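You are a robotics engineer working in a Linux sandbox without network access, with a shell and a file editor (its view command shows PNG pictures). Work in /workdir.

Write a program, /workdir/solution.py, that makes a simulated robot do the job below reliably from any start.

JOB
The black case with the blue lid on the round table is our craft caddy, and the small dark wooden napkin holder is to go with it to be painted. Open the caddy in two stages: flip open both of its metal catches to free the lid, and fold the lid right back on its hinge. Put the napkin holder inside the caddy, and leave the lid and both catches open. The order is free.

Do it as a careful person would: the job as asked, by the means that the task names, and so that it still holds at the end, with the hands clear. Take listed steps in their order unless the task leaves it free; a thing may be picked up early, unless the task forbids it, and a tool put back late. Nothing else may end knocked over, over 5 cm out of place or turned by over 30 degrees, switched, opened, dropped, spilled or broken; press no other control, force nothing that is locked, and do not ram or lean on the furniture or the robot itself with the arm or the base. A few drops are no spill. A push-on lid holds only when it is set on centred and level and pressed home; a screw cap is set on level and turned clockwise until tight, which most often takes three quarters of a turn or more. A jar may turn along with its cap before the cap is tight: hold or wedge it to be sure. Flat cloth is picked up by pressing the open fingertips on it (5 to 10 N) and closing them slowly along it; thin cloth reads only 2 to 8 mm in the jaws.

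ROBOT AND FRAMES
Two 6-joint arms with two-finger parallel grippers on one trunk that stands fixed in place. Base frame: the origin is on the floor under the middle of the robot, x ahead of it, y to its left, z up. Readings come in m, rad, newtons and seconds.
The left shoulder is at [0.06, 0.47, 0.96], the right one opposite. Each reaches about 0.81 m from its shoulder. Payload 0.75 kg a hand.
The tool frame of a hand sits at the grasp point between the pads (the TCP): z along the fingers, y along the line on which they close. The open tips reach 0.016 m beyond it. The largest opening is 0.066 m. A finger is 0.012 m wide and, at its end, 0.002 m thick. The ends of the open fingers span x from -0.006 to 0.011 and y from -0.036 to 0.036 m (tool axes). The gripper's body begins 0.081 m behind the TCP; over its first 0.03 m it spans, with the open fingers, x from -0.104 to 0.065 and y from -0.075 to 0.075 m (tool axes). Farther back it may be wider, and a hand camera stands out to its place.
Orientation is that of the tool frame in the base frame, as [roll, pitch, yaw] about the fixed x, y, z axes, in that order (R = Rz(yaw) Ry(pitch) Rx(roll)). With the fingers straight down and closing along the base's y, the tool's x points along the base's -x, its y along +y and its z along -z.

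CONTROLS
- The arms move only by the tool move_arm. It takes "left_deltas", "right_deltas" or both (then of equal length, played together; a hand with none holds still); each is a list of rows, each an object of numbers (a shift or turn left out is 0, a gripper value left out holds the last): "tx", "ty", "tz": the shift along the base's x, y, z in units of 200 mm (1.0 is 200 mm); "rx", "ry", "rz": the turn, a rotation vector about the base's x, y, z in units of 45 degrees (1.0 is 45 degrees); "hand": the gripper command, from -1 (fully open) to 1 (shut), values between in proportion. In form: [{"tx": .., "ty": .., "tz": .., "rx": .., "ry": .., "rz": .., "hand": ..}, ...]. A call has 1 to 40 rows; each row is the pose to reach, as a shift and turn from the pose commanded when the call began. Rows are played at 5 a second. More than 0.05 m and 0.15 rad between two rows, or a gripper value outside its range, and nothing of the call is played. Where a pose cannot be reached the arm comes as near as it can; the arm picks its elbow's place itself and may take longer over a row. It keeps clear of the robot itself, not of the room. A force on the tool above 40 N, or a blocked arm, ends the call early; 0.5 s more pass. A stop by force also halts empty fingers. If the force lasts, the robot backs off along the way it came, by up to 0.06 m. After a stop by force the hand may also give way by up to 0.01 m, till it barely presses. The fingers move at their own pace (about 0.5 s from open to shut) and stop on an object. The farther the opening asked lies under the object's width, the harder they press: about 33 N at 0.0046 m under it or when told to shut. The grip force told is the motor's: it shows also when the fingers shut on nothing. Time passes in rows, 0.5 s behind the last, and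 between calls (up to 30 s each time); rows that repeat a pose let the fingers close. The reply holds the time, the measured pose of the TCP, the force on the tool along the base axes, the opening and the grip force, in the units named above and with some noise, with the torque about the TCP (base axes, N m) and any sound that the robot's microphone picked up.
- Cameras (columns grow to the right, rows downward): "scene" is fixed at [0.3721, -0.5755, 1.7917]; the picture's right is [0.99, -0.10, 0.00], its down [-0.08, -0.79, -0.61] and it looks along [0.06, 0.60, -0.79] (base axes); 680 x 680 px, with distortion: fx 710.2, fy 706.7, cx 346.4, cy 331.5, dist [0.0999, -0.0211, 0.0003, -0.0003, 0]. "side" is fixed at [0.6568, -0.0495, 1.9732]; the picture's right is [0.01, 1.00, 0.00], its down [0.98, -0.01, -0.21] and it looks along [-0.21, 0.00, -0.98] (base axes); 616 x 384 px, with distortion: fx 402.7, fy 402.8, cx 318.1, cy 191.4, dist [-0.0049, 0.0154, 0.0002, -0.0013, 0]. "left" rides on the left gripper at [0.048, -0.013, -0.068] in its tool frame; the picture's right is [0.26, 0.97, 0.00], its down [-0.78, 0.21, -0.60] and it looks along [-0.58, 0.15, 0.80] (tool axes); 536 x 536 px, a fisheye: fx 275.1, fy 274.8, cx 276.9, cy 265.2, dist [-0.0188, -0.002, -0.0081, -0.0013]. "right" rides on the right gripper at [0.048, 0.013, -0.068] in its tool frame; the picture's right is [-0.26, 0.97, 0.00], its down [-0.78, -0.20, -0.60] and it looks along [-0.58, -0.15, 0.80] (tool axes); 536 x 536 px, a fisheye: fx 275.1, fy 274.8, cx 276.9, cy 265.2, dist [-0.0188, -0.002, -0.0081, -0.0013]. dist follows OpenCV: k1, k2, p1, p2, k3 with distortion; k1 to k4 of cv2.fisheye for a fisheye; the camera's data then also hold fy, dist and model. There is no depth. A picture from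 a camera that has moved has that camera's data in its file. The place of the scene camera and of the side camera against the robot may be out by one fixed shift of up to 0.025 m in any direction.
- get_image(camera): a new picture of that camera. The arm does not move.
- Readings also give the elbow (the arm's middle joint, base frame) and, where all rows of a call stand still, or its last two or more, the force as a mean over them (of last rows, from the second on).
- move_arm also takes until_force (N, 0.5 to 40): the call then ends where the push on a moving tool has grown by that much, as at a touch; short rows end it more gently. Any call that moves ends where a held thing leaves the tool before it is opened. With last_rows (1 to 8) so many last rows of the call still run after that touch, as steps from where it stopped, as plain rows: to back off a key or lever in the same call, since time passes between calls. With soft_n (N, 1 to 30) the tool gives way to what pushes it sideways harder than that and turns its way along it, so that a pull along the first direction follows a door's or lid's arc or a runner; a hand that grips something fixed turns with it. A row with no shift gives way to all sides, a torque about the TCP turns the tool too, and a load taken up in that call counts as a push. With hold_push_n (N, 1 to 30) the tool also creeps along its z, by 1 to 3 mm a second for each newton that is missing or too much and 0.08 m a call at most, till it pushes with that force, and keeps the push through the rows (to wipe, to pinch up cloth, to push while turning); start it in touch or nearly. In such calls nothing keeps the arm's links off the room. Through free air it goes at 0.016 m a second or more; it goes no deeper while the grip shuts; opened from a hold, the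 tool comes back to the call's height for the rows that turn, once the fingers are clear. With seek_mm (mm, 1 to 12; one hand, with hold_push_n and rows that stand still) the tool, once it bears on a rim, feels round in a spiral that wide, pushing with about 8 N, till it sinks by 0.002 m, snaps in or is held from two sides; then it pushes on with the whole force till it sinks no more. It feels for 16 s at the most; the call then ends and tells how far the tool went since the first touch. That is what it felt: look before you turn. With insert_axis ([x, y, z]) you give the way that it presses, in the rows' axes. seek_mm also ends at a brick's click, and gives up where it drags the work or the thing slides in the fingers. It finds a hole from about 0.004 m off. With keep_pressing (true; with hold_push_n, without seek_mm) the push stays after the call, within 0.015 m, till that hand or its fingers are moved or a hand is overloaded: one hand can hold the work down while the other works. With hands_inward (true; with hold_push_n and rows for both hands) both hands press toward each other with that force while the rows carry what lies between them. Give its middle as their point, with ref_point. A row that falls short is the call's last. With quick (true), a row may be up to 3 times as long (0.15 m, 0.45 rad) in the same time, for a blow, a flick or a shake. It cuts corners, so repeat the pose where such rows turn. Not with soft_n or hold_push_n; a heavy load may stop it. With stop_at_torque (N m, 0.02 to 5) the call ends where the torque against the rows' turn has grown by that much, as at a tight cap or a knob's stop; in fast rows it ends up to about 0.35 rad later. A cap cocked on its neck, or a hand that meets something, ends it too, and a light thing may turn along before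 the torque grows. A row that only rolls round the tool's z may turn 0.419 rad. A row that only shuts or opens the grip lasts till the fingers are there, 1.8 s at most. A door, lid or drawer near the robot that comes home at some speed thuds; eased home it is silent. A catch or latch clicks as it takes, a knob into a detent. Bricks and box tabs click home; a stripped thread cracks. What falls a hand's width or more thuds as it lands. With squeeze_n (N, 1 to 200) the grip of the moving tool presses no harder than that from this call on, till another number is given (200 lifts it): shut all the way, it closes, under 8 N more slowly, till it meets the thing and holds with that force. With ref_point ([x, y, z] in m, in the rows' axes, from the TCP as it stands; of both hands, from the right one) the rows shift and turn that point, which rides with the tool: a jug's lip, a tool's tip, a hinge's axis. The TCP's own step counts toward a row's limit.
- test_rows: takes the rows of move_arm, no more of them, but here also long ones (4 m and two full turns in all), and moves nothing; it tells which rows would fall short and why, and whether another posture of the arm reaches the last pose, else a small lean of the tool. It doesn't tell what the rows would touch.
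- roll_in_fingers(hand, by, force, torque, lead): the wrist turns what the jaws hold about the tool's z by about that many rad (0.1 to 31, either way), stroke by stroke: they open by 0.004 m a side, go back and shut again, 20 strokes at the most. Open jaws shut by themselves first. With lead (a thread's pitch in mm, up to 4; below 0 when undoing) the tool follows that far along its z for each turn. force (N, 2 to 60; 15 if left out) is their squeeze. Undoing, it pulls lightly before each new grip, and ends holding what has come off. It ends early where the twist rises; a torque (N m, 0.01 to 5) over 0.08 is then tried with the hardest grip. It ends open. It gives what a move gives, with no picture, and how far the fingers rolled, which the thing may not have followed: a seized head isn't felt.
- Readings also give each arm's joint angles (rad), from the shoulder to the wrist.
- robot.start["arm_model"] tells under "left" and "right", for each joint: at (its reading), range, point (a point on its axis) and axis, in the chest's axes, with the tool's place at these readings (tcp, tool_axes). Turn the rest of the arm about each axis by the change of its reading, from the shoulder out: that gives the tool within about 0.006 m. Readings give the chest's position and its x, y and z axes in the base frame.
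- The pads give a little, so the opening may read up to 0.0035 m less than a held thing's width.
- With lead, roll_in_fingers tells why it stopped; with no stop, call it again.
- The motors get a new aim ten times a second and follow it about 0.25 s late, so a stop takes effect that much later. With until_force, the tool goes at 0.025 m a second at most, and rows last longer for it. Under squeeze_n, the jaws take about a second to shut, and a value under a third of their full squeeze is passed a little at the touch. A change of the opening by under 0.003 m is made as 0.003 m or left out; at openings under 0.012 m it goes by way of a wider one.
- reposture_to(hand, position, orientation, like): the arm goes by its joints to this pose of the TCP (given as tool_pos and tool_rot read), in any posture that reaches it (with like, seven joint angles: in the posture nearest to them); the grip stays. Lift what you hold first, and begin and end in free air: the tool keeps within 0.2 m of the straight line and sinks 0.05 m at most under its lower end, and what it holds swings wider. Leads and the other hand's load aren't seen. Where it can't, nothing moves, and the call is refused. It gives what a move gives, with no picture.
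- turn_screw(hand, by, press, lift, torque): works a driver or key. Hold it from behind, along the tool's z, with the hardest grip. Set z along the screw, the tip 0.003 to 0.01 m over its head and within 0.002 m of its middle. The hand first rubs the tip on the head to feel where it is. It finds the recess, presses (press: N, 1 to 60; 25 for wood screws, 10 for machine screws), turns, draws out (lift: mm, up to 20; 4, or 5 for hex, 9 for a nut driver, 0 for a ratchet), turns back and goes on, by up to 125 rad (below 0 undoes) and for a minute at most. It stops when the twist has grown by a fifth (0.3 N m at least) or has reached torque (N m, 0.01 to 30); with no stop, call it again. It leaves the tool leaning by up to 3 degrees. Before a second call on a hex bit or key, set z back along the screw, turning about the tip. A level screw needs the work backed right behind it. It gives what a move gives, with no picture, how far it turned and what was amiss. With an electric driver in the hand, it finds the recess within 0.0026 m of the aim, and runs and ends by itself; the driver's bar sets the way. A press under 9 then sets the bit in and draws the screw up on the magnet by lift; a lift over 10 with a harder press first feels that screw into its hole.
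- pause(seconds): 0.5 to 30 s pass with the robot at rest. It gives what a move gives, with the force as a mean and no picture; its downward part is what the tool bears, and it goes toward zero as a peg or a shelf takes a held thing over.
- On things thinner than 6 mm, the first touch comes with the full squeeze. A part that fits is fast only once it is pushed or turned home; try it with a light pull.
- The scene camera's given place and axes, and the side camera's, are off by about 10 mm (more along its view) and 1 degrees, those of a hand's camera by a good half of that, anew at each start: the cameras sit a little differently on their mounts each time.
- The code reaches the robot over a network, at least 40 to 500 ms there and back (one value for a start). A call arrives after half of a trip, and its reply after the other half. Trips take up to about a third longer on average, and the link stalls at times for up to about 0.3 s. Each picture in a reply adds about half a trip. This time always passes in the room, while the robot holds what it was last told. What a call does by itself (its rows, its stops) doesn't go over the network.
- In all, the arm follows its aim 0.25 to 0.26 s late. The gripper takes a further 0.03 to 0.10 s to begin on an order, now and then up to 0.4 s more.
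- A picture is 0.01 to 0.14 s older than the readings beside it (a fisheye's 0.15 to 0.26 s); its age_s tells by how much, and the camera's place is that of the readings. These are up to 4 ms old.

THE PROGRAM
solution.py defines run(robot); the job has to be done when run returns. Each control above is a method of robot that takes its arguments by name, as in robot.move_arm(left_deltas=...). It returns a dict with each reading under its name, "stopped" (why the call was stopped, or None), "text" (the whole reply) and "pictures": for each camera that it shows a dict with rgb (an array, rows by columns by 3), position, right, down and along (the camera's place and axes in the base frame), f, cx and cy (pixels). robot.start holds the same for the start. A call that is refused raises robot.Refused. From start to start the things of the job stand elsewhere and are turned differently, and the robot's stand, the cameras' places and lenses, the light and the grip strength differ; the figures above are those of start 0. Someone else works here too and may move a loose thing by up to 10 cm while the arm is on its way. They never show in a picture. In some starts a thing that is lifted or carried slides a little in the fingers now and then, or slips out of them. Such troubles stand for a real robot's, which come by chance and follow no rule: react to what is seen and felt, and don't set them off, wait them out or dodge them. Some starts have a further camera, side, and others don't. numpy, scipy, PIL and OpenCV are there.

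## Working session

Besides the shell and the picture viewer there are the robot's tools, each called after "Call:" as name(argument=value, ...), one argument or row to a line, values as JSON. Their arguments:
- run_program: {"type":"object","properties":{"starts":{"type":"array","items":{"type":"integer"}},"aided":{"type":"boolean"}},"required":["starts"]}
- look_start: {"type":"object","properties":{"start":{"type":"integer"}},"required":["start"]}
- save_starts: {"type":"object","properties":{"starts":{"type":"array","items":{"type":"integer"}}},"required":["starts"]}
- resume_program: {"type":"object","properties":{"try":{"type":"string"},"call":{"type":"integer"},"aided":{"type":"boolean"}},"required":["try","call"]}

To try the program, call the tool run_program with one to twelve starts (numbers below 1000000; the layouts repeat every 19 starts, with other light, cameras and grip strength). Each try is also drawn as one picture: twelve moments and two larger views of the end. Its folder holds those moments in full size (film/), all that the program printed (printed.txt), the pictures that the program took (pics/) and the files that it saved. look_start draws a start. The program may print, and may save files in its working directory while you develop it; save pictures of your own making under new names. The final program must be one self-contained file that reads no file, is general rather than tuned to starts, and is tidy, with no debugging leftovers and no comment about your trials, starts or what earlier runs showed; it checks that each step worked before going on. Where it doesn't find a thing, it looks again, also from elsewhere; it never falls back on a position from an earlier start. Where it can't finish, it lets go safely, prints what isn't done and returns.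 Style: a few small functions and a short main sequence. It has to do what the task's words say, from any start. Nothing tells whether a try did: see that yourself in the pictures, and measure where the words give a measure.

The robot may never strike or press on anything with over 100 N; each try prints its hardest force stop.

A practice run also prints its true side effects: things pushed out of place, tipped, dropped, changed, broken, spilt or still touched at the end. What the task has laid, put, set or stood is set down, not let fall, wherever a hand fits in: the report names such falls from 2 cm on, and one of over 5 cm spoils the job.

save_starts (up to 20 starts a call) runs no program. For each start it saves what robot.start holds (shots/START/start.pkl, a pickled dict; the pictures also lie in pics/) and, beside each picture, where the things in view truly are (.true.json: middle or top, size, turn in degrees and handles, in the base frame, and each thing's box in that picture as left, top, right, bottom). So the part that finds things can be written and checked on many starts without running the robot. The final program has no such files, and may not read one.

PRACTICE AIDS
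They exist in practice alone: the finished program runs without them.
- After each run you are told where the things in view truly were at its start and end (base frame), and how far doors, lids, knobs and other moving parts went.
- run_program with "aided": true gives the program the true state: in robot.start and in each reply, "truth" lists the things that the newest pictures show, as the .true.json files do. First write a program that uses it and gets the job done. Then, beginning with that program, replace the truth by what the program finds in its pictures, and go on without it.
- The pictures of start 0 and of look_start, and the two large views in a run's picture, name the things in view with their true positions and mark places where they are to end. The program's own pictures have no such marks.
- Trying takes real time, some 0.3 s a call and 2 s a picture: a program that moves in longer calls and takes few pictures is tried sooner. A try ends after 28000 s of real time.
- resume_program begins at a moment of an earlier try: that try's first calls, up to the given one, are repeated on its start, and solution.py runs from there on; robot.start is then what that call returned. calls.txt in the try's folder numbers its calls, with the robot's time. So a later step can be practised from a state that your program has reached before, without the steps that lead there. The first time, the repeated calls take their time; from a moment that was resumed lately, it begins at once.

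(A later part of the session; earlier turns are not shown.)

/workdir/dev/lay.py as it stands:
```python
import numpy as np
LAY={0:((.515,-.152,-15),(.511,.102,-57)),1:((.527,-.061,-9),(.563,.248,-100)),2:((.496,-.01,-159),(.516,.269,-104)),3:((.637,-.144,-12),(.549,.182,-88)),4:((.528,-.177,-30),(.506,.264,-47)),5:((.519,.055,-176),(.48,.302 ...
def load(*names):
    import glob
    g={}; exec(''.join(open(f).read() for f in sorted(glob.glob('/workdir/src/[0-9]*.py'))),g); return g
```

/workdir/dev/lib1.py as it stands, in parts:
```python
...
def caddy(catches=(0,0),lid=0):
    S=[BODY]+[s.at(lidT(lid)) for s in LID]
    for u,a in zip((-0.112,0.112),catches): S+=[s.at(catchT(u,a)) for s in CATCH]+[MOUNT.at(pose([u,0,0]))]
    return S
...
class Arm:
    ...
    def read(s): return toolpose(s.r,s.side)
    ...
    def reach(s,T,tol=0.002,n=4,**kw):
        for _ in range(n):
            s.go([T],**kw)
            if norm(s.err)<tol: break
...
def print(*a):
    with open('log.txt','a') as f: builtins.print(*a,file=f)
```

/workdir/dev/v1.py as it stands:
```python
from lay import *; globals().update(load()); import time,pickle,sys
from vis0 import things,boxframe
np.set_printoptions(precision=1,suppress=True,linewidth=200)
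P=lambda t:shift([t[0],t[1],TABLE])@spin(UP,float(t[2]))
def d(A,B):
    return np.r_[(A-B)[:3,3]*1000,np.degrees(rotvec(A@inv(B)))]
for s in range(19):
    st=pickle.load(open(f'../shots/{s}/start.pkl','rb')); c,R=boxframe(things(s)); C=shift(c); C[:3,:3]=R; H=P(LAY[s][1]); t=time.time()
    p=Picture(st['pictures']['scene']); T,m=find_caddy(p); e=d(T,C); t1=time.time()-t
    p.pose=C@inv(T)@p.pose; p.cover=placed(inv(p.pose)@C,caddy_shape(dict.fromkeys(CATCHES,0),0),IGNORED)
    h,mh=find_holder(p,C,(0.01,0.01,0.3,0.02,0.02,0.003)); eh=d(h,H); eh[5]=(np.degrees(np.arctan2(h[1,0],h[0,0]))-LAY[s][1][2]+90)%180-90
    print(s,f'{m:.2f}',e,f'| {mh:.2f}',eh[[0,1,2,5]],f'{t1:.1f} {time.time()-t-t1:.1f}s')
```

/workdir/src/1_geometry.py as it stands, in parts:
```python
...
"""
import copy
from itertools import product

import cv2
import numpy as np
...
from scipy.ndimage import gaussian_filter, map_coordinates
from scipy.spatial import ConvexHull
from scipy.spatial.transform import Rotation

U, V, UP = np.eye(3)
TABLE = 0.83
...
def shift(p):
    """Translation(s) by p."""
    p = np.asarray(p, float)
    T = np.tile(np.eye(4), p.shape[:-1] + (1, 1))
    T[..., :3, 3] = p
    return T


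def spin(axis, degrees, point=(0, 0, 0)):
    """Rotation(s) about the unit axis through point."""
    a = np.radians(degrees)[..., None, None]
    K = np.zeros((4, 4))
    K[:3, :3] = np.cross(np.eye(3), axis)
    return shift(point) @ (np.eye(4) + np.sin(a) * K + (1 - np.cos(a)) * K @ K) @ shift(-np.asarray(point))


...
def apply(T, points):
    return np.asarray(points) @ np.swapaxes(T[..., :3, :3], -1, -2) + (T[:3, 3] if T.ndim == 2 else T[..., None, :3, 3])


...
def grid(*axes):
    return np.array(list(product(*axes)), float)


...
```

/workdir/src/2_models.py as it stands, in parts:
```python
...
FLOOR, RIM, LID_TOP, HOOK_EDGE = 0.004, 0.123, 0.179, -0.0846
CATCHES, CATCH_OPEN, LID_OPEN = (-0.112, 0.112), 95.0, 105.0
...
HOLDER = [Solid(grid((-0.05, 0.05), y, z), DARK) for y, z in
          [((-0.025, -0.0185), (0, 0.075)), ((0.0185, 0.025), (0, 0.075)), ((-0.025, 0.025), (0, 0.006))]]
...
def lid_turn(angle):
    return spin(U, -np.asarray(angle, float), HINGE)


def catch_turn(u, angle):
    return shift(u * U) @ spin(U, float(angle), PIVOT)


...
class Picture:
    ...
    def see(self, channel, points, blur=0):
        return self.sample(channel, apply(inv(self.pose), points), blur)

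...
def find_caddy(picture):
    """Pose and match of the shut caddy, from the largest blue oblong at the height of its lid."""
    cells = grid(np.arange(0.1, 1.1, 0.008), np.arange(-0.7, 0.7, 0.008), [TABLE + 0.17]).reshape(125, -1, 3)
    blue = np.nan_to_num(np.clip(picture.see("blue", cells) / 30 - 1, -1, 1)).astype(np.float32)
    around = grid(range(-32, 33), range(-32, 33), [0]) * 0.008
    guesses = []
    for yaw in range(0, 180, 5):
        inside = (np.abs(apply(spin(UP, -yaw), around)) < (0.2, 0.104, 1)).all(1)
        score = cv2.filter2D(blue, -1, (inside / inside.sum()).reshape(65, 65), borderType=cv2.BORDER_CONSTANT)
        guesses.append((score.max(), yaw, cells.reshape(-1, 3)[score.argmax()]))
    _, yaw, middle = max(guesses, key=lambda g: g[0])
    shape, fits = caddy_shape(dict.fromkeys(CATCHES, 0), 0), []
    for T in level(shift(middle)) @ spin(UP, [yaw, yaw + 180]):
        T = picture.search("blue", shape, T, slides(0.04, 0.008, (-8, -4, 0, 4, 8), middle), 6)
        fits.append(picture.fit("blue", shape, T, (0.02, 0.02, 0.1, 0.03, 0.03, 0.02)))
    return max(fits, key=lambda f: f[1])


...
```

View /workdir/view/a.png

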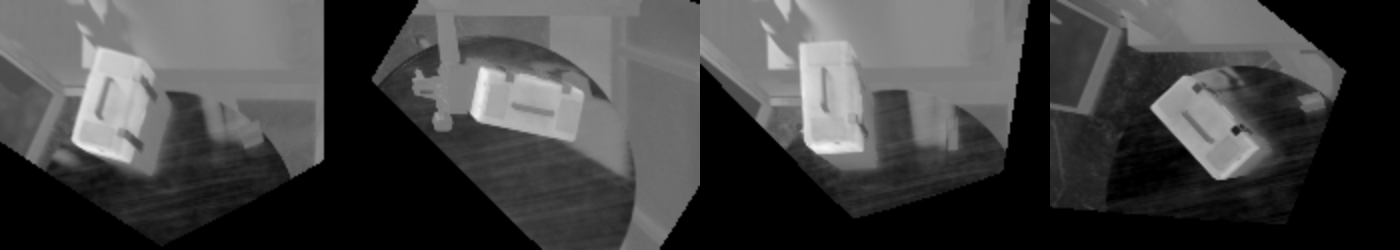

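```bash
cd /workdir/src; python - <<'E'
s=open('2_models.py').read()
s=s.replace('blue = np.nan_to_num(np.clip(picture.see("blue", cells) / 30 - 1, -1, 1)).astype(np.float32)','blue = np.nan_to_num(np.clip(picture.see("blue", cells), 0, 40)).astype(np.float32)')
open('2_models.py','w').write(s)
s=open('1_geometry.py').read()
s=s.replace('import copy\nfrom itertools import product\n','import copy\nfrom collections import namedtuple\nfrom itertools import product\n').replace('from scipy.spatial import ConvexHull\n','from scipy.spatial import ConvexHull\nfrom scipy.spatial.distance import cdist\n')
open('1_geometry.py','w').write(s)
E
cat > 3_planning.py <<'E'


# ---------------------------------------------------------------- kinematics and clearance

SHOULDER = {"left": np.array([0.06, 0.47, 0.96]), "right": np.array([0.06, -0.47, 0.96])}
OTHER = {"left": "right", "right": "left"}
UPPER_ARM, FOREARM, WRIST = 0.3058, 0.3, 0.2
PARKED = np.array([0, -19, 62, 0, 104, 0.0])
DOWN = spin(V, 180.0)
WIDE = 0.066
IMPOSSIBLE = 100

Plan = namedtuple("Plan", "cost side path")


def joints(side, T):
    """Joint angles that put the tool at T, and the distance from shoulder to wrist."""
    w = T[..., :3, 3] - WRIST * T[..., :3, 2] - SHOULDER[side]
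    stretch = norm(w, axis=-1)
    d = np.clip(stretch, 0.05, UPPER_ARM + FOREARM - 1e-4)
    waist = np.degrees(np.arctan2(w[..., 1], w[..., 0]))
    lift = np.degrees(np.arccos(w[..., 2] / stretch) - np.arccos((UPPER_ARM**2 + d**2 - FOREARM**2) / (2 * UPPER_ARM * d)))
    elbow = np.degrees(np.arccos((d**2 - UPPER_ARM**2 - FOREARM**2) / (2 * UPPER_ARM * FOREARM)))
    M = spin(V, -lift - elbow) @ spin(UP, -waist) @ T
    wrist = np.degrees([np.arctan2(M[..., 1, 2], M[..., 0, 2]), np.arccos(np.clip(M[..., 2, 2], -1, 1)),
                        np.arctan2(M[..., 2, 1], -M[..., 2, 0])])
    return np.stack([waist, lift, elbow, *wrist], -1), stretch


def links(side, q):
    """Poses of elbow and tool at the joint angles q."""
    q = np.moveaxis(q, -1, 0)
    elbow = shift(SHOULDER[side]) @ spin(UP, q[0]) @ spin(V, q[1]) @ shift(UPPER_ARM * UP) @ spin(V, q[2])
    return elbow, elbow @ shift(FOREARM * UP) @ spin(UP, q[3]) @ spin(V, q[4]) @ spin(UP, q[5]) @ shift(WRIST * UP)


def ridges(width, depths):
    """Points on the outer edges of the fingers, so far behind their ends."""
    return np.array([(x, s * (width / 2 + 0.002 + 0.4 * d), 0.0155 - d) for d in depths for s in (-1, 1)
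                     for x in (-0.0006 - 0.33 * d, 0.0093 + 0.22 * d)])


def hand_points(width, free_depth):
    """Points that outline the hand, leaving out the fingers' last free_depth."""
    half = max(0.06, width / 2 + 0.042)
    return np.vstack([ridges(width, np.linspace(free_depth, 0.07, 4)),
                      grid(np.linspace(-0.04, 0.035, 4), np.linspace(-half, half, 6), [-0.111, -0.072]),
                      grid([-0.104, -0.075], [-0.023, 0.023], [-0.13, -0.105, -0.081]),
                      grid([0.065], [-0.03, 0, 0.03], [-0.085, -0.06])])


def distance(points, blocks):
    """Distance from points (..., n, 3) to the nearest of the blocks, each a pose and two corners."""
    nearest = np.inf
    for T, low, high in blocks:
        p = apply(inv(T), points)
        x, y, z = np.moveaxis(np.maximum(low - p, p - high), -1, 0)
        outside = np.sqrt(np.maximum(x, 0)**2 + np.maximum(y, 0)**2 + np.maximum(z, 0)**2)
        nearest = np.minimum(nearest, outside + np.minimum(np.maximum(np.maximum(x, y), z), 0))
    return nearest


def excess(x, easy, limit):
    """A cost that grows from 0 at easy to 1 at limit, and steeply beyond."""
    e = np.maximum((x - easy) / (limit - easy), 0)
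    return e**2 + np.where(e > 1, IMPOSSIBLE, 0)


def strain(side, paths):
    """How near each path (..., poses, 4, 4) comes to the limits of the arm."""
    q, stretch = joints(side, paths)
    jump = np.abs(np.diff(q, axis=-2, prepend=q[..., :1, :])).max(-1)
    terms = [3 * excess(stretch, 0.53, 0.593), excess(stretch, 0.26, 0.19), excess(q[..., 1], 68, 79),
             excess(q[..., 4], 35, 14), excess(q[..., 4], 105, 120), excess(jump, 50, 100),
             excess(np.abs(q[..., 3]), 120, 165), excess(np.abs(q[..., 5]), 120, 165)]
    return sum(t.max(-1) for t in terms)


def room(side, paths, blocks, hand, margin=0.025):
    """Clearance at each pose, in margins; the nearer the fingertips, the less of it is needed."""
    elbow, _ = links(side, joints(side, paths)[0])
    wanted = np.clip(0.2 * np.abs(hand[:, 2] - 0.0155), 0.005, margin)
    arm = np.concatenate([apply(elbow, grid([0], [0], np.linspace(0, FOREARM, 7))),
                          apply(paths, grid([0], [0], [-0.17, -0.14]))], -2)
    return np.minimum((distance(apply(paths, hand), blocks) / wanted).min(-1), (distance(arm, blocks).min(-1) - 0.04) / margin)


def costs(side, paths, blocks, width, preference=0.0):
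    """The cost of each path; clearance is only worked out for paths within reach."""
    cost = strain(side, paths) + preference
    good = cost < IMPOSSIBLE
    if good.any():
        cost[good] += 3 * excess(room(side, paths[good], blocks, hand_points(width, 0.025)).min(-1), 1, 0.15)
    return cost


def best(paths, blocks, width, preference, sides=tuple(SHOULDER)):
    found = {side: costs(side, paths, blocks, width, preference) for side in sides}
    return min((Plan(c.min(), side, paths[c.argmin()]) for side, c in found.items()), key=lambda p: p.cost)


def obstacles(caddy, catches, lid, holder=None, clutter=0.04):
    """Blocks that the arms keep clear of; lid is one angle, or one for each pose of a path."""
    base = np.eye(4)
    blocks = [(base, (-9, -9, -9), (9, 9, TABLE + clutter)), (base, (-9, -9, -9), (0.21, 9, 0.9)), (base, (0.2, 0.62, -9), (9, 9, 9))]
    if holder is not None:
        blocks += [(holder, (-0.05, -0.025, 0), (0.05, 0.025, 0.075))]
    if caddy is not None:
        top = caddy @ lid_turn(lid)
        blocks += [(top, (-0.2, -0.102, 0.124), (0.2, 0.104, LID_TOP)), (top, (-0.08, -0.01, LID_TOP), (0.08, 0.01, 0.195))]
        blocks += [(caddy, (a, c, 0), (b, d, RIM)) for a, b, c, d in
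                   [(-0.2, 0.2, -0.104, -0.095), (-0.2, 0.2, 0.095, 0.106), (-0.2, -0.191, -0.1, 0.1), (0.191, 0.2, -0.1, 0.1)]]
        blocks += [(caddy @ catch_turn(u, a), (-0.016, -0.13, 0.1), (0.016, HOOK_EDGE, 0.184)) for u, a in catches.items()]
    return blocks


def route(side, start, goal, blocks, hand):
    """A way by the joints from start to goal, raised at either end as far as it takes to be clear."""
    def raised(T):
        q = joints(side, T)[0]
        lifted = [shift(h * UP) @ T for h in (0.06, 0.14)]
        return ([q + k * (PARKED - q) * [0, 1, 1, 0, w, 0] for k, w in ((0, 0), (0.3, 0), (0.6, 0), (1, 0), (0.5, 1), (1, 1))]
                + [joints(side, P)[0] for P in lifted if strain(side, np.array([T, P])) < IMPOSSIBLE])

    starts, goals = raised(start), raised(goal)
    q = np.array([np.vstack([np.linspace(starts[0], a, 7), np.linspace(a, b, 21)[1:], np.linspace(b, goals[0], 7)[1:]])
                  for a in starts for b in goals])
    paths = links(side, q)[1]
    steps = norm(np.diff(paths[..., :3, 3], axis=1), axis=-1)
    gone = np.cumsum(np.pad(steps, ((0, 0), (1, 0))), axis=1)
    gap = np.minimum(distance(apply(paths, hand), blocks).min(-1), 0.025 * room(side, paths, blocks, hand[hand[:, 2] < -0.1]) + 0.01)
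    wanted = np.minimum(0.05, np.minimum(gap[:, :1] + 0.3 * gone, gap[:, -1:] + 0.3 * (gone[:, -1:] - gone)))
    cost = gone[:, -1] + 40 * np.maximum(wanted - gap, 0).max(1) + 200 * np.maximum(0.01 - gap, 0).mean(1)
    return paths[cost.argmin(), 1:]


# ---------------------------------------------------------------- the manoeuvres, in the caddy's frame

TIP = np.array([0.0045, 0, 0.0155])
CLOSED_TIP = ridges(0, np.linspace(0, 0.03, 31))


def release_path(u, skew, lean, roll):
    """Above the catch, then shut fingertips on the lid right behind its hook, the outer one tilted up."""
    R = spin(UP, skew) @ spin(U, -11.0) @ spin(V, lean) @ DOWN @ spin(UP, roll)
    points = apply(R, CLOSED_TIP)
    low = points[:, 2].min()
    beside_hook = points[points[:, 2] < low + 0.005]
    x, y, _ = beside_hook[beside_hook[:, 1].argmin()]
    on_lid = shift([u - x - 0.01 * np.sin(np.radians(skew)), HOOK_EDGE + 0.004 - y, LID_TOP - low]) @ R
    return shift([(0, -0.03, 0.025) - 0.06 * R[:3, 2], (0, 0, 0.013), (0, 0, 0)]) @ on_lid


def fold_path(u, lean, outward, roll):
    """Two strokes: against the hook to open it half way, then down the inside of its plate."""
    R = spin(U, outward) @ spin(V, lean) @ DOWN @ spin(UP, roll)
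    corners = apply(R, CLOSED_TIP[:4])
    tip = corners.mean(0) * [1, 1, 0] + corners.min(0) * UP
    way = [(-0.085, 0.195), (-0.085, 0.179), (-0.114, 0.178), (-0.135, 0.173), (-0.155, 0.162), (-0.15, 0.195),
           (-0.122, 0.19), (-0.125, 0.16), (-0.145, 0.143), (-0.16, 0.122), (-0.164, 0.088), (-0.155, 0.17)]
    way = np.array([(u, v, z) for v, z in way]) - tip
    above = way[0] + (0, -0.035, 0.01) - 0.06 * R[:3, 2]
    return shift([above, *way, above]) @ R


LIP_ANGLES = np.array([0, 0, 0, 0, 8, 18, 30, 42, 54, 66, 78, 86.0])


def lip_path(u, yaw, yaw_end, pitch_end, roll):
    """Shut fingertips under the lid's lip, pressed lightly into its corner while the lid swings up."""
    t = np.minimum(LIP_ANGLES / 70, 1)
    R = spin(UP, yaw + t * (yaw_end - yaw)) @ spin(U, 82 - t * (pitch_end - 8)) @ DOWN @ spin(UP, roll + 90)
    lid = lid_turn(LIP_ANGLES)
    points = apply(inv(lid) @ R, CLOSED_TIP) - inv(lid)[:, None, :3, 3]
    front = points[..., 1].max(1)
    top = np.where(points[..., 1] > front[:, None] - 0.006, points[..., 2], -1).max(1)
    inward = np.interp(LIP_ANGLES, [0, 42, 54, 78], [0.002, 0.008, 0.014, 0.035])
    where = np.column_stack([u - points[:, :4, 0].mean(1), -0.104 + inward - front, 0.127 - top])
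    where[:3] += [(0, -0.05, 0.04), (0, -0.022, -0.012), (0, 0, -0.012)]
    R[:, :3, 3] = apply(lid, where[:, None])[:, 0]
    return R


def handle_grip(u, lean, rock, roll, back):
    """Fingers across the carrying handle, or so far back from there."""
    return (shift([u, 0, 0.1913]) @ spin(U, rock) @ spin(V, lean) @ DOWN @ spin(UP, roll)
            @ shift(np.multiply.outer(0.011 - back, UP) - TIP))


HANDLE_ANGLES = np.array([0, 0, 0, 10, 25, 40, 55, 70, 85, 103, LID_OPEN])


def handle_path(u, lean, lean_end, lead, roll):
    """The lid swung by its handle; the hand turns less than the lid, so that the bar rocks in the jaws."""
    t = np.minimum(HANDLE_ANGLES / 85, 1)
    rock = -lead + t * (lead + 18) + (HANDLE_ANGLES > 85) * 12
    back = np.array([0.085, 0.04, 0, 0, 0, 0, 0, 0, 0, 0, 0.05])
    return lid_turn(HANDLE_ANGLES) @ handle_grip(u, lean + t * (lean_end - lean), rock, roll, back)


def plan_release(caddy, catches, u, holder):
    options = grid(range(-30, 31, 10), range(-44, 45, 4), (0, 180))
    paths = caddy @ np.array([release_path(u, *o) for o in options])
    others = {k: a for k, a in catches.items() if k != u}
    return best(paths, obstacles(caddy, others, 0.0, holder), 0.02, (options[:, 0] / 20)**2 + (options[:, 1] / 35)**2)


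def plan_fold(caddy, catches, u, holder):
    options = grid(range(-54, 55, 6), (-6, 0, 8, 16, 24), (0, 90, 180, 270))
    paths = caddy @ np.array([fold_path(u, *o) for o in options])
    others = {k: a for k, a in catches.items() if k != u}
    return best(paths, obstacles(caddy, others, 0.0, holder), 0,
                (options[:, 0] / 50)**2 + (options[:, 1] / 30)**2 + options[:, 2] % 180 / 180)


def plan_lip(caddy, catches, holder, sides):
    options = grid((-0.015, 0, 0.015), range(-50, 51, 10), range(-60, 61, 15), (15, 30), (0, 90, 180, 270))
    u, yaw, yaw_end = options[:, :3].T
    sensible = (np.abs(yaw - yaw_end) <= 35) & (u * yaw >= 0)
    preference = (u / 0.03)**2 + (yaw / 40)**2 + (yaw_end / 80)**2 + ((yaw - yaw_end) / 60)**2
    paths = caddy @ np.array([lip_path(*o) for o in options[sensible]])
    blocks = obstacles(caddy, catches, np.where(LIP_ANGLES > 50, LID_OPEN, LIP_ANGLES), holder)
    return best(paths, blocks, 0, preference[sensible], sides)


def plan_handle(caddy, catches, holder, sides):
    options = grid((-0.035, 0, 0.035), range(-48, 49, 8), range(-48, 49, 8), (0, 12), (0, 180))
    u, lean, lean_end, lead = options[:, :4].T
    sensible = (np.abs(lean - lean_end) <= 24) & (u * lean >= 0)
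    preference = (u / 0.06)**2 + (lean / 60)**2 + ((lean - lean_end) / 40)**2 + (lead / 25)**2
    paths = caddy @ np.array([handle_path(*o) for o in options[sensible]])
    return best(paths, obstacles(caddy, catches, HANDLE_ANGLES, holder), 0.03, preference[sensible], sides)


def plan_slide(caddy, target):
    """Down on the handle, across to where the caddy is to stand, and up again."""
    options = grid((-0.04, 0, 0.04), range(-48, 49, 8), range(-24, 25, 8), (0, 180))
    grips = np.array([handle_grip(*o, np.array([0.085, 0.04, 0, 0, 0.06])) for o in options])
    stands = np.array([caddy] * 3 + [target] * 2)
    return best(stands @ grips, obstacles(stands, {}, 0.0), 0.03, ((options[:, :3] / (0.06, 60, 20))**2).sum(1))


def plan_view(side, eye, point, blocks):
    """A pose from which the hand camera looks down on the point."""
    options = grid((0.24, 0.32, 0.42), range(0, 360, 20), (10, 25, 40, 55), range(-90, 91, 45))
    far, around, tilt, roll = options.T
    cameras = (shift(point) @ spin(UP, around) @ spin(V, tilt) @ shift(np.outer(far, UP)) @ DOWN
               @ spin(UP, roll + 90) @ spin(U, -12.0))
    return best((cameras @ eye)[:, None], blocks, WIDE, (far / 0.3)**2 + (tilt / 45)**2, [side])


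# ---------------------------------------------------------------- the napkin holder's way, in its own frame

GRIPS = grid(range(-75, 76, 15), (-1, 1), (0, 180))
AJAR = 0.04


def plate_grips(back=0.0, lean=1.0):
    """Fingers on one plate of the holder, leaning along it; or so far back, and with that share of the lean."""
    where = np.column_stack([-0.028 * np.clip(GRIPS[:, 0] / 30, -1, 1), 0.0218 * GRIPS[:, 1], np.full(len(GRIPS), 0.058)])
    return shift(where) @ spin(V, -lean * GRIPS[:, 0]) @ DOWN @ spin(UP, GRIPS[:, 2]) @ shift(-back * UP)


def pick_paths(holder):
    """For each grip: a look from above, in front of the plate, on it, and lifted."""
    ways = [plate_grips(0.095, 0.5), plate_grips(0.055), plate_grips(), shift(0.04 * UP) @ plate_grips()]
    return holder @ np.stack(ways, 1)


def place_paths(caddy, grip):
    """Ways down to the caddy's floor for a holder gripped so, and how near a wall each leaves it."""
    spots = grid(np.linspace(-0.125, 0.125, 11), (-0.04, -0.02, 0, 0.02, 0.04), [FLOOR], range(0, 360, 15))
    stands = shift(spots[:, :3]) @ spin(UP, spots[:, 3])
    gap = ((0.19, 0.094) - np.abs(apply(stands, grid((-0.05, 0.05), (-0.025, 0.025), [0])))[..., :2]).min((1, 2))
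    roomy = gap > 0.02
    return caddy @ shift(np.outer((0.15, 0.075, 0), UP)) @ stands[roomy, None] @ grip, excess(gap[roomy], 0.045, 0.02)


def plan_place(side, caddy, grip, blocks):
    paths, preference = place_paths(caddy, grip)
    return best(paths, blocks, 0.03, preference, [side])


def pair_costs():
    """How near two hands come to each other, for each pair of grips."""
    hands = apply(plate_grips(), hand_points(0.03, 0))
    gaps = np.array([[cdist(a, b).min() for b in hands] for a in hands])
    return 3 * excess(gaps, 0.055, 0.03) + IMPOSSIBLE * (np.abs(GRIPS[:, :1] - GRIPS[:, 0]) < 85)


PAIR_COSTS = pair_costs()


def meeting_places(caddy, blocks):
    """Poses of the holder in the air where it may change hands, and how little each is liked."""
    spots = grid((0.36, 0.42, 0.48, 0.54), np.arange(-0.16, 0.25, 0.08), TABLE + np.array([0.06, 0.17, 0.26]), range(0, 360, 30))
    stands = shift(spots[:, :3]) @ spin(UP, spots[:, 3])
    clear = distance(apply(stands, np.vstack([s.points for s in HOLDER])), blocks).min(1) > 0.035
    return stands[clear], (4 * (spots[:, 2] - TABLE) + (norm(spots[:, :2] - caddy[:2, 3], axis=1) / 0.2)**2)[clear]


def meeting_costs(side, stands, blocks, wanted):
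    """The cost of each wanted grip at each meeting place."""
    cost = np.full((len(GRIPS), len(stands)), float(IMPOSSIBLE))
    ways = np.stack([plate_grips(0.07), plate_grips()], 1)
    for i in np.flatnonzero(wanted):
        cost[i] = costs(side, stands[:, None] @ ways[i], blocks, AJAR)
    return cost


def plan_delivery(side, caddy, catches, wanted):
    """For each wanted grip of that hand: the cost of getting the holder into the open caddy,
    and the other hand's grip and the meeting place if it has to change hands."""
    blocks = obstacles(caddy, catches, LID_OPEN, clutter=0)

    def placing(hand, which):
        return np.array([plan_place(hand, caddy, g, blocks).cost if w else IMPOSSIBLE for g, w in zip(plate_grips(), which)])

    plans = [(cost, None, None) for cost in placing(side, wanted)]
    if min(p[0] for p in plans) > HANDOVER:
        taking = placing(OTHER[side], PAIR_COSTS[wanted].min(0) < IMPOSSIBLE)
        stands, dislike = meeting_places(caddy, blocks)
        give = meeting_costs(side, stands, blocks, wanted) + dislike + HANDOVER
        take = meeting_costs(OTHER[side], stands, blocks, taking < IMPOSSIBLE) + taking[:, None]
        for i in np.flatnonzero(wanted):
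            total = give[i] + take + PAIR_COSTS[i, :, None]
            j, k = np.unravel_index(total.argmin(), total.shape)
            plans[i] = min(plans[i], (total[j, k], j, stands[k]), key=lambda p: p[0])
    return plans


HANDOVER = 4


def pick_costs(side, caddy, catches, lid, holder):
    return costs(side, pick_paths(holder), obstacles(caddy, catches, lid, clutter=0), AJAR, (GRIPS[:, 0] / 70)**2)


def plan_pick(caddy, catches, lid, holder):
    """The cost, hand and grip that serve best for the holder's whole way."""
    plans = [(IMPOSSIBLE, None, None)]
    for side in SHOULDER:
        cost = pick_costs(side, caddy, catches, lid, holder)
        if cost.min() < IMPOSSIBLE:
            cost += [p[0] for p in plan_delivery(side, caddy, catches, cost < IMPOSSIBLE)]
            plans.append((cost.min(), side, cost.argmin()))
    return min(plans, key=lambda p: p[0])
E
cd ../dev; python v1.py | tail -1; cat > p1.py <<'E'
from lay import *; globals().update(load()); import time
from multiprocessing import Pool
P=lambda t:shift([t[0],t[1],TABLE])@spin(UP,float(t[2]))
def show(r,c):
    cost,side,path=r; q,d=joints(side,path); z=(inv(c)@path[2])[:3,2]
    return f"{cost:5.1f}{side[0]} d{d.max():.3f}"
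def one(s):
    b,h=LAY[s]; c,h=P(b),P(h); t=time.time(); shut={u:0 for u in CATCHES}; op={u:95 for u in CATCHES}; S=tuple(SHOULDER)
    o=[f'{s:2}','REL',*[show(plan_release(c,shut,u,h),c) for u in CATCHES],'FOLD',*[f'{r[0]:5.1f}{r[1][0]}' for r in [plan_fold(c,op,u,h) for u in CATCHES]],'LIP',show(plan_lip(c,op,h,S),c),'HND',show(plan_handle(c,op,h,S),c),f'{time.time()-t:.1f}s']
    t=time.time(); cost,side,g=plan_pick(c,op,105.,h); t=time.time()-t; o+=[f'PICK {cost:5.1f} {t:.1f}s']
    if side:
        _,j,st=plan_delivery(side,c,op,np.arange(len(GRIPS))==g)[g]; o+=[side[0],GRIPS[g].astype(int)]
        if j is not None:o+=[GRIPS[j].astype(int),st[:3,3].round(2)]
    return ' '.join(map(str,o))
print('\n'.join(Pool(4).map(one,LAY)))
E
nproc; OMP_NUM_THREADS=1 OPENBLAS_NUM_THREADS=1 python p1.py
```

```text
18 0.70 [-8.9  5.8  1.3  0.4  0.6  0.7] | 0.85 [ 1.5  1.2 -0.1  0.2] 0.2 0.2s
2
 0 REL   0.1r d0.536   1.7r d0.543 FOLD   0.1r   0.7r LIP   0.1r d0.530 HND 311.8l d0.647 2.4s PICK   9.8 1.2s l [60  1  0] [-45  -1 180] [ 0.36 -0.16  1.  ]
 1 REL   0.8r d0.545   4.4r d0.572 FOLD   0.3r   1.8r LIP   0.7r d0.556 HND   6.3l d0.590 1.5s PICK   4.4 0.2s l [45 -1  0]
 2 REL   5.0l d0.565   1.2r d0.541 FOLD   1.5l   0.4l LIP   3.6l d0.593 HND   1.0r d0.539 1.6s PICK   3.7 0.4s l [ 45  -1 180]
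 3 REL   1.0r d0.541 308.3r d0.607 FOLD   0.3r   4.5r LIP   2.1r d0.570 HND 325.4l d0.708 1.2s PICK  10.5 1.0s l [30 -1  0] [-60  -1   0] [ 0.36 -0.08  0.89]
 4 REL   0.5r d0.544   1.5r d0.547 FOLD   0.1r   0.4r LIP   0.2r d0.512 HND 312.5l d0.652 2.4s PICK   8.7 1.5s l [45  1  0] [-60  -1 180] [ 0.36 -0.08  1.  ]
 5 REL   4.5l d0.573   0.6l d0.545 FOLD   2.0l   0.3l LIP 103.6l d0.560 HND   6.6r d0.591 1.5s PICK   1.5 0.3s l [-30   1 180]
 6 REL   2.6r d0.549   5.2r d0.567 FOLD   0.4r   1.7r LIP   3.0r d0.578 HND 435.2l d0.739 1.4s PICK  12.8 2.0s l [30  1  0] [-60  -1   0] [ 0.36 -0.08  0.89]
 7 REL 306.2r d0.608   0.3r d0.541 FOLD 304.4r   0.6r LIP 103.9r d0.541 HND   1.0r d0.551 1.4s PICK  10.3 1.1s l [-75  -1 180] [30  1  0] [ 0.42 -0.08  1.  ]
 8 REL 310.0r d0.629   0.9r d0.538 FOLD   5.9r   0.4r LIP   2.1r d0.573 HND 469.7r d0.829 1.3s PICK  11.0 0.9s l [45 -1  0] [-60   1 180] [0.42 0.   1.  ]
 9 REL   2.0r d0.554   0.1r d0.530 FOLD 104.1r   1.5r LIP 409.8r d0.616 HND   0.2r d0.513 1.5s PICK   9.1 1.8s l [60 -1  0] [-45   1 180] [ 0.36 -0.16  1.  ]
10 REL   0.8r d0.536 108.4r d0.592 FOLD   0.3r   4.0r LIP   1.3r d0.563 HND 308.5l d0.624 1.4s PICK   9.7 1.0s l [45 -1  0] [-60  -1 180] [ 0.36 -0.08  1.  ]
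11 REL 305.2r d0.597   0.2r d0.530 FOLD   6.4r   0.4r LIP 238.3r d0.542 HND 102.8r d0.564 1.5s PICK   8.8 1.3s l [45  1  0] [-60  -1 180] [0.42 0.   1.  ]
12 REL   1.3l d0.548   0.5r d0.537 FOLD   0.3l   0.3r LIP   0.7r d0.550 HND 451.3r d0.785 1.7s PICK   3.2 0.3s l [45  1  0]
13 REL   0.6l d0.545 307.6r d0.601 FOLD   0.5l   1.5r LIP 238.1l d0.560 HND 317.2l d0.673 1.5s PICK   0.7 0.4s l [-45   1 180]
14 REL   1.8r d0.545 308.2l d0.614 FOLD   0.5r 107.6r LIP 305.1r d0.606 HND   0.6l d0.540 1.3s PICK 100.0 0.0s
15 REL   4.2r d0.545   2.5r d0.547 FOLD   1.0r   0.3r LIP   2.1r d0.576 HND 602.9l d1.045 1.6s PICK  11.8 1.3s l [-30   1 180] [ 60  -1 180] [ 0.36 -0.08  0.89]
16 REL   4.1r d0.579   0.4r d0.537 FOLD 305.3r   2.2l LIP 316.4l d0.672 HND   0.3r d0.517 1.2s PICK   8.8 0.8s l [30 -1  0] [-60   1   0] [0.36 0.   1.  ]
17 REL 311.4l d0.630   1.8l d0.548 FOLD 106.4l   0.5l LIP 304.7l d0.599 HND   6.3r d0.591 0.6s PICK   5.3 0.4s l [-45  -1 180]
18 REL 315.1r d0.655   0.6r d0.533 FOLD 309.3r   0.6r LIP 239.1r d0.561 HND 312.1r d0.648 1.0s PICK   9.4 0.9s l [-60  -1 180] [45  1  0] [0.42 0.   1.  ]
```

```bash
cd /workdir/dev; cat > p3.py <<'E'
from lay import *; globals().update(load()); import time
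np.set_printoptions(precision=2,suppress=True,linewidth=200)
P=lambda t:shift([t[0],t[1],TABLE])@spin(UP,float(t[2]))
op={u:95 for u in CATCHES}
for s,side in((11,'right'),(13,'left'),(18,'right'),(5,'left'),(17,'left'),(14,'right')):
    b,h=LAY[s]; c,h=P(b),P(h)
    options = grid((-0.015, 0, 0.015), range(-60, 61, 10), range(-60, 61, 15), (15, 30), (0, 90, 180, 270)); options=options[np.abs(options[:,1]-options[:,2])<=35]
    paths=c@np.array([lip_path(*o) for o in options]); q,d=joints(side,paths)
    ok=(np.abs(q[...,3]).max(1)<165)&(np.abs(q[...,5]).max(1)<165)&(q[...,4].min(1)>14)&(d.max(1)<0.64)
    B=obstacles(c,op,np.where(LIP_ANGLES > 50, LID_OPEN, LIP_ANGLES),h)
    r=room(side,paths[ok],B,hand_points(0,0.025)); sc=np.maximum(d[ok].max(1)-0.57,0)*30+np.maximum(0.5-r.min(1),0)*2
    i=sc.argmin(); print(s,options[ok][i],'\n  d',(d[ok][i]*1000).astype(int),'room',r[i])
E
python p3.py
```

```text
11 [-0.01 30.   30.   15.   90.  ] 
  d [576 559 549 550 551 552 554 557 557 554 550 551] room [1.47 0.33 0.33 0.33 0.56 1.2  2.35 2.27 5.   5.73 6.03 5.77]
13 [  0.01 -30.   -60.    15.   270.  ] 
  d [590 579 573 573 562 551 541 535 532 532 538 546] room [1.47 0.33 0.33 0.33 0.44 0.94 1.19 0.78 4.98 5.67 4.09 2.92]
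18 [-0.01 40.   45.   15.   90.  ] 
  d [585 572 564 565 564 564 566 569 571 571 572 575] room [ 0.98 -0.11 -0.16 -0.11  0.02  0.9   1.25  1.17  4.98  5.73  5.53  4.37]
5 [  0. -20.  15.  15. 180.] 
  d [514 516 521 522 510 501 496 499 512 524 544 559] room [1.74 0.08 0.31 0.39 0.78 2.21 3.92 4.52 6.37 6.92 7.31 6.48]
17 [  0.01 -20.    15.    15.   180.  ] 
  d [549 554 563 563 552 543 540 546 563 580 602 620] room [1.89 0.3  0.55 0.6  1.04 2.41 4.05 4.52 6.32 6.91 6.42 5.86]
14 [ -0.01   0.   -30.    15.   270.  ] 
  d [508 512 519 520 512 507 510 521 539 562 587 605] room [3.05 1.12 0.49 0.43 0.99 1.95 2.84 3.33 4.98 5.59 6.03 5.73]
```

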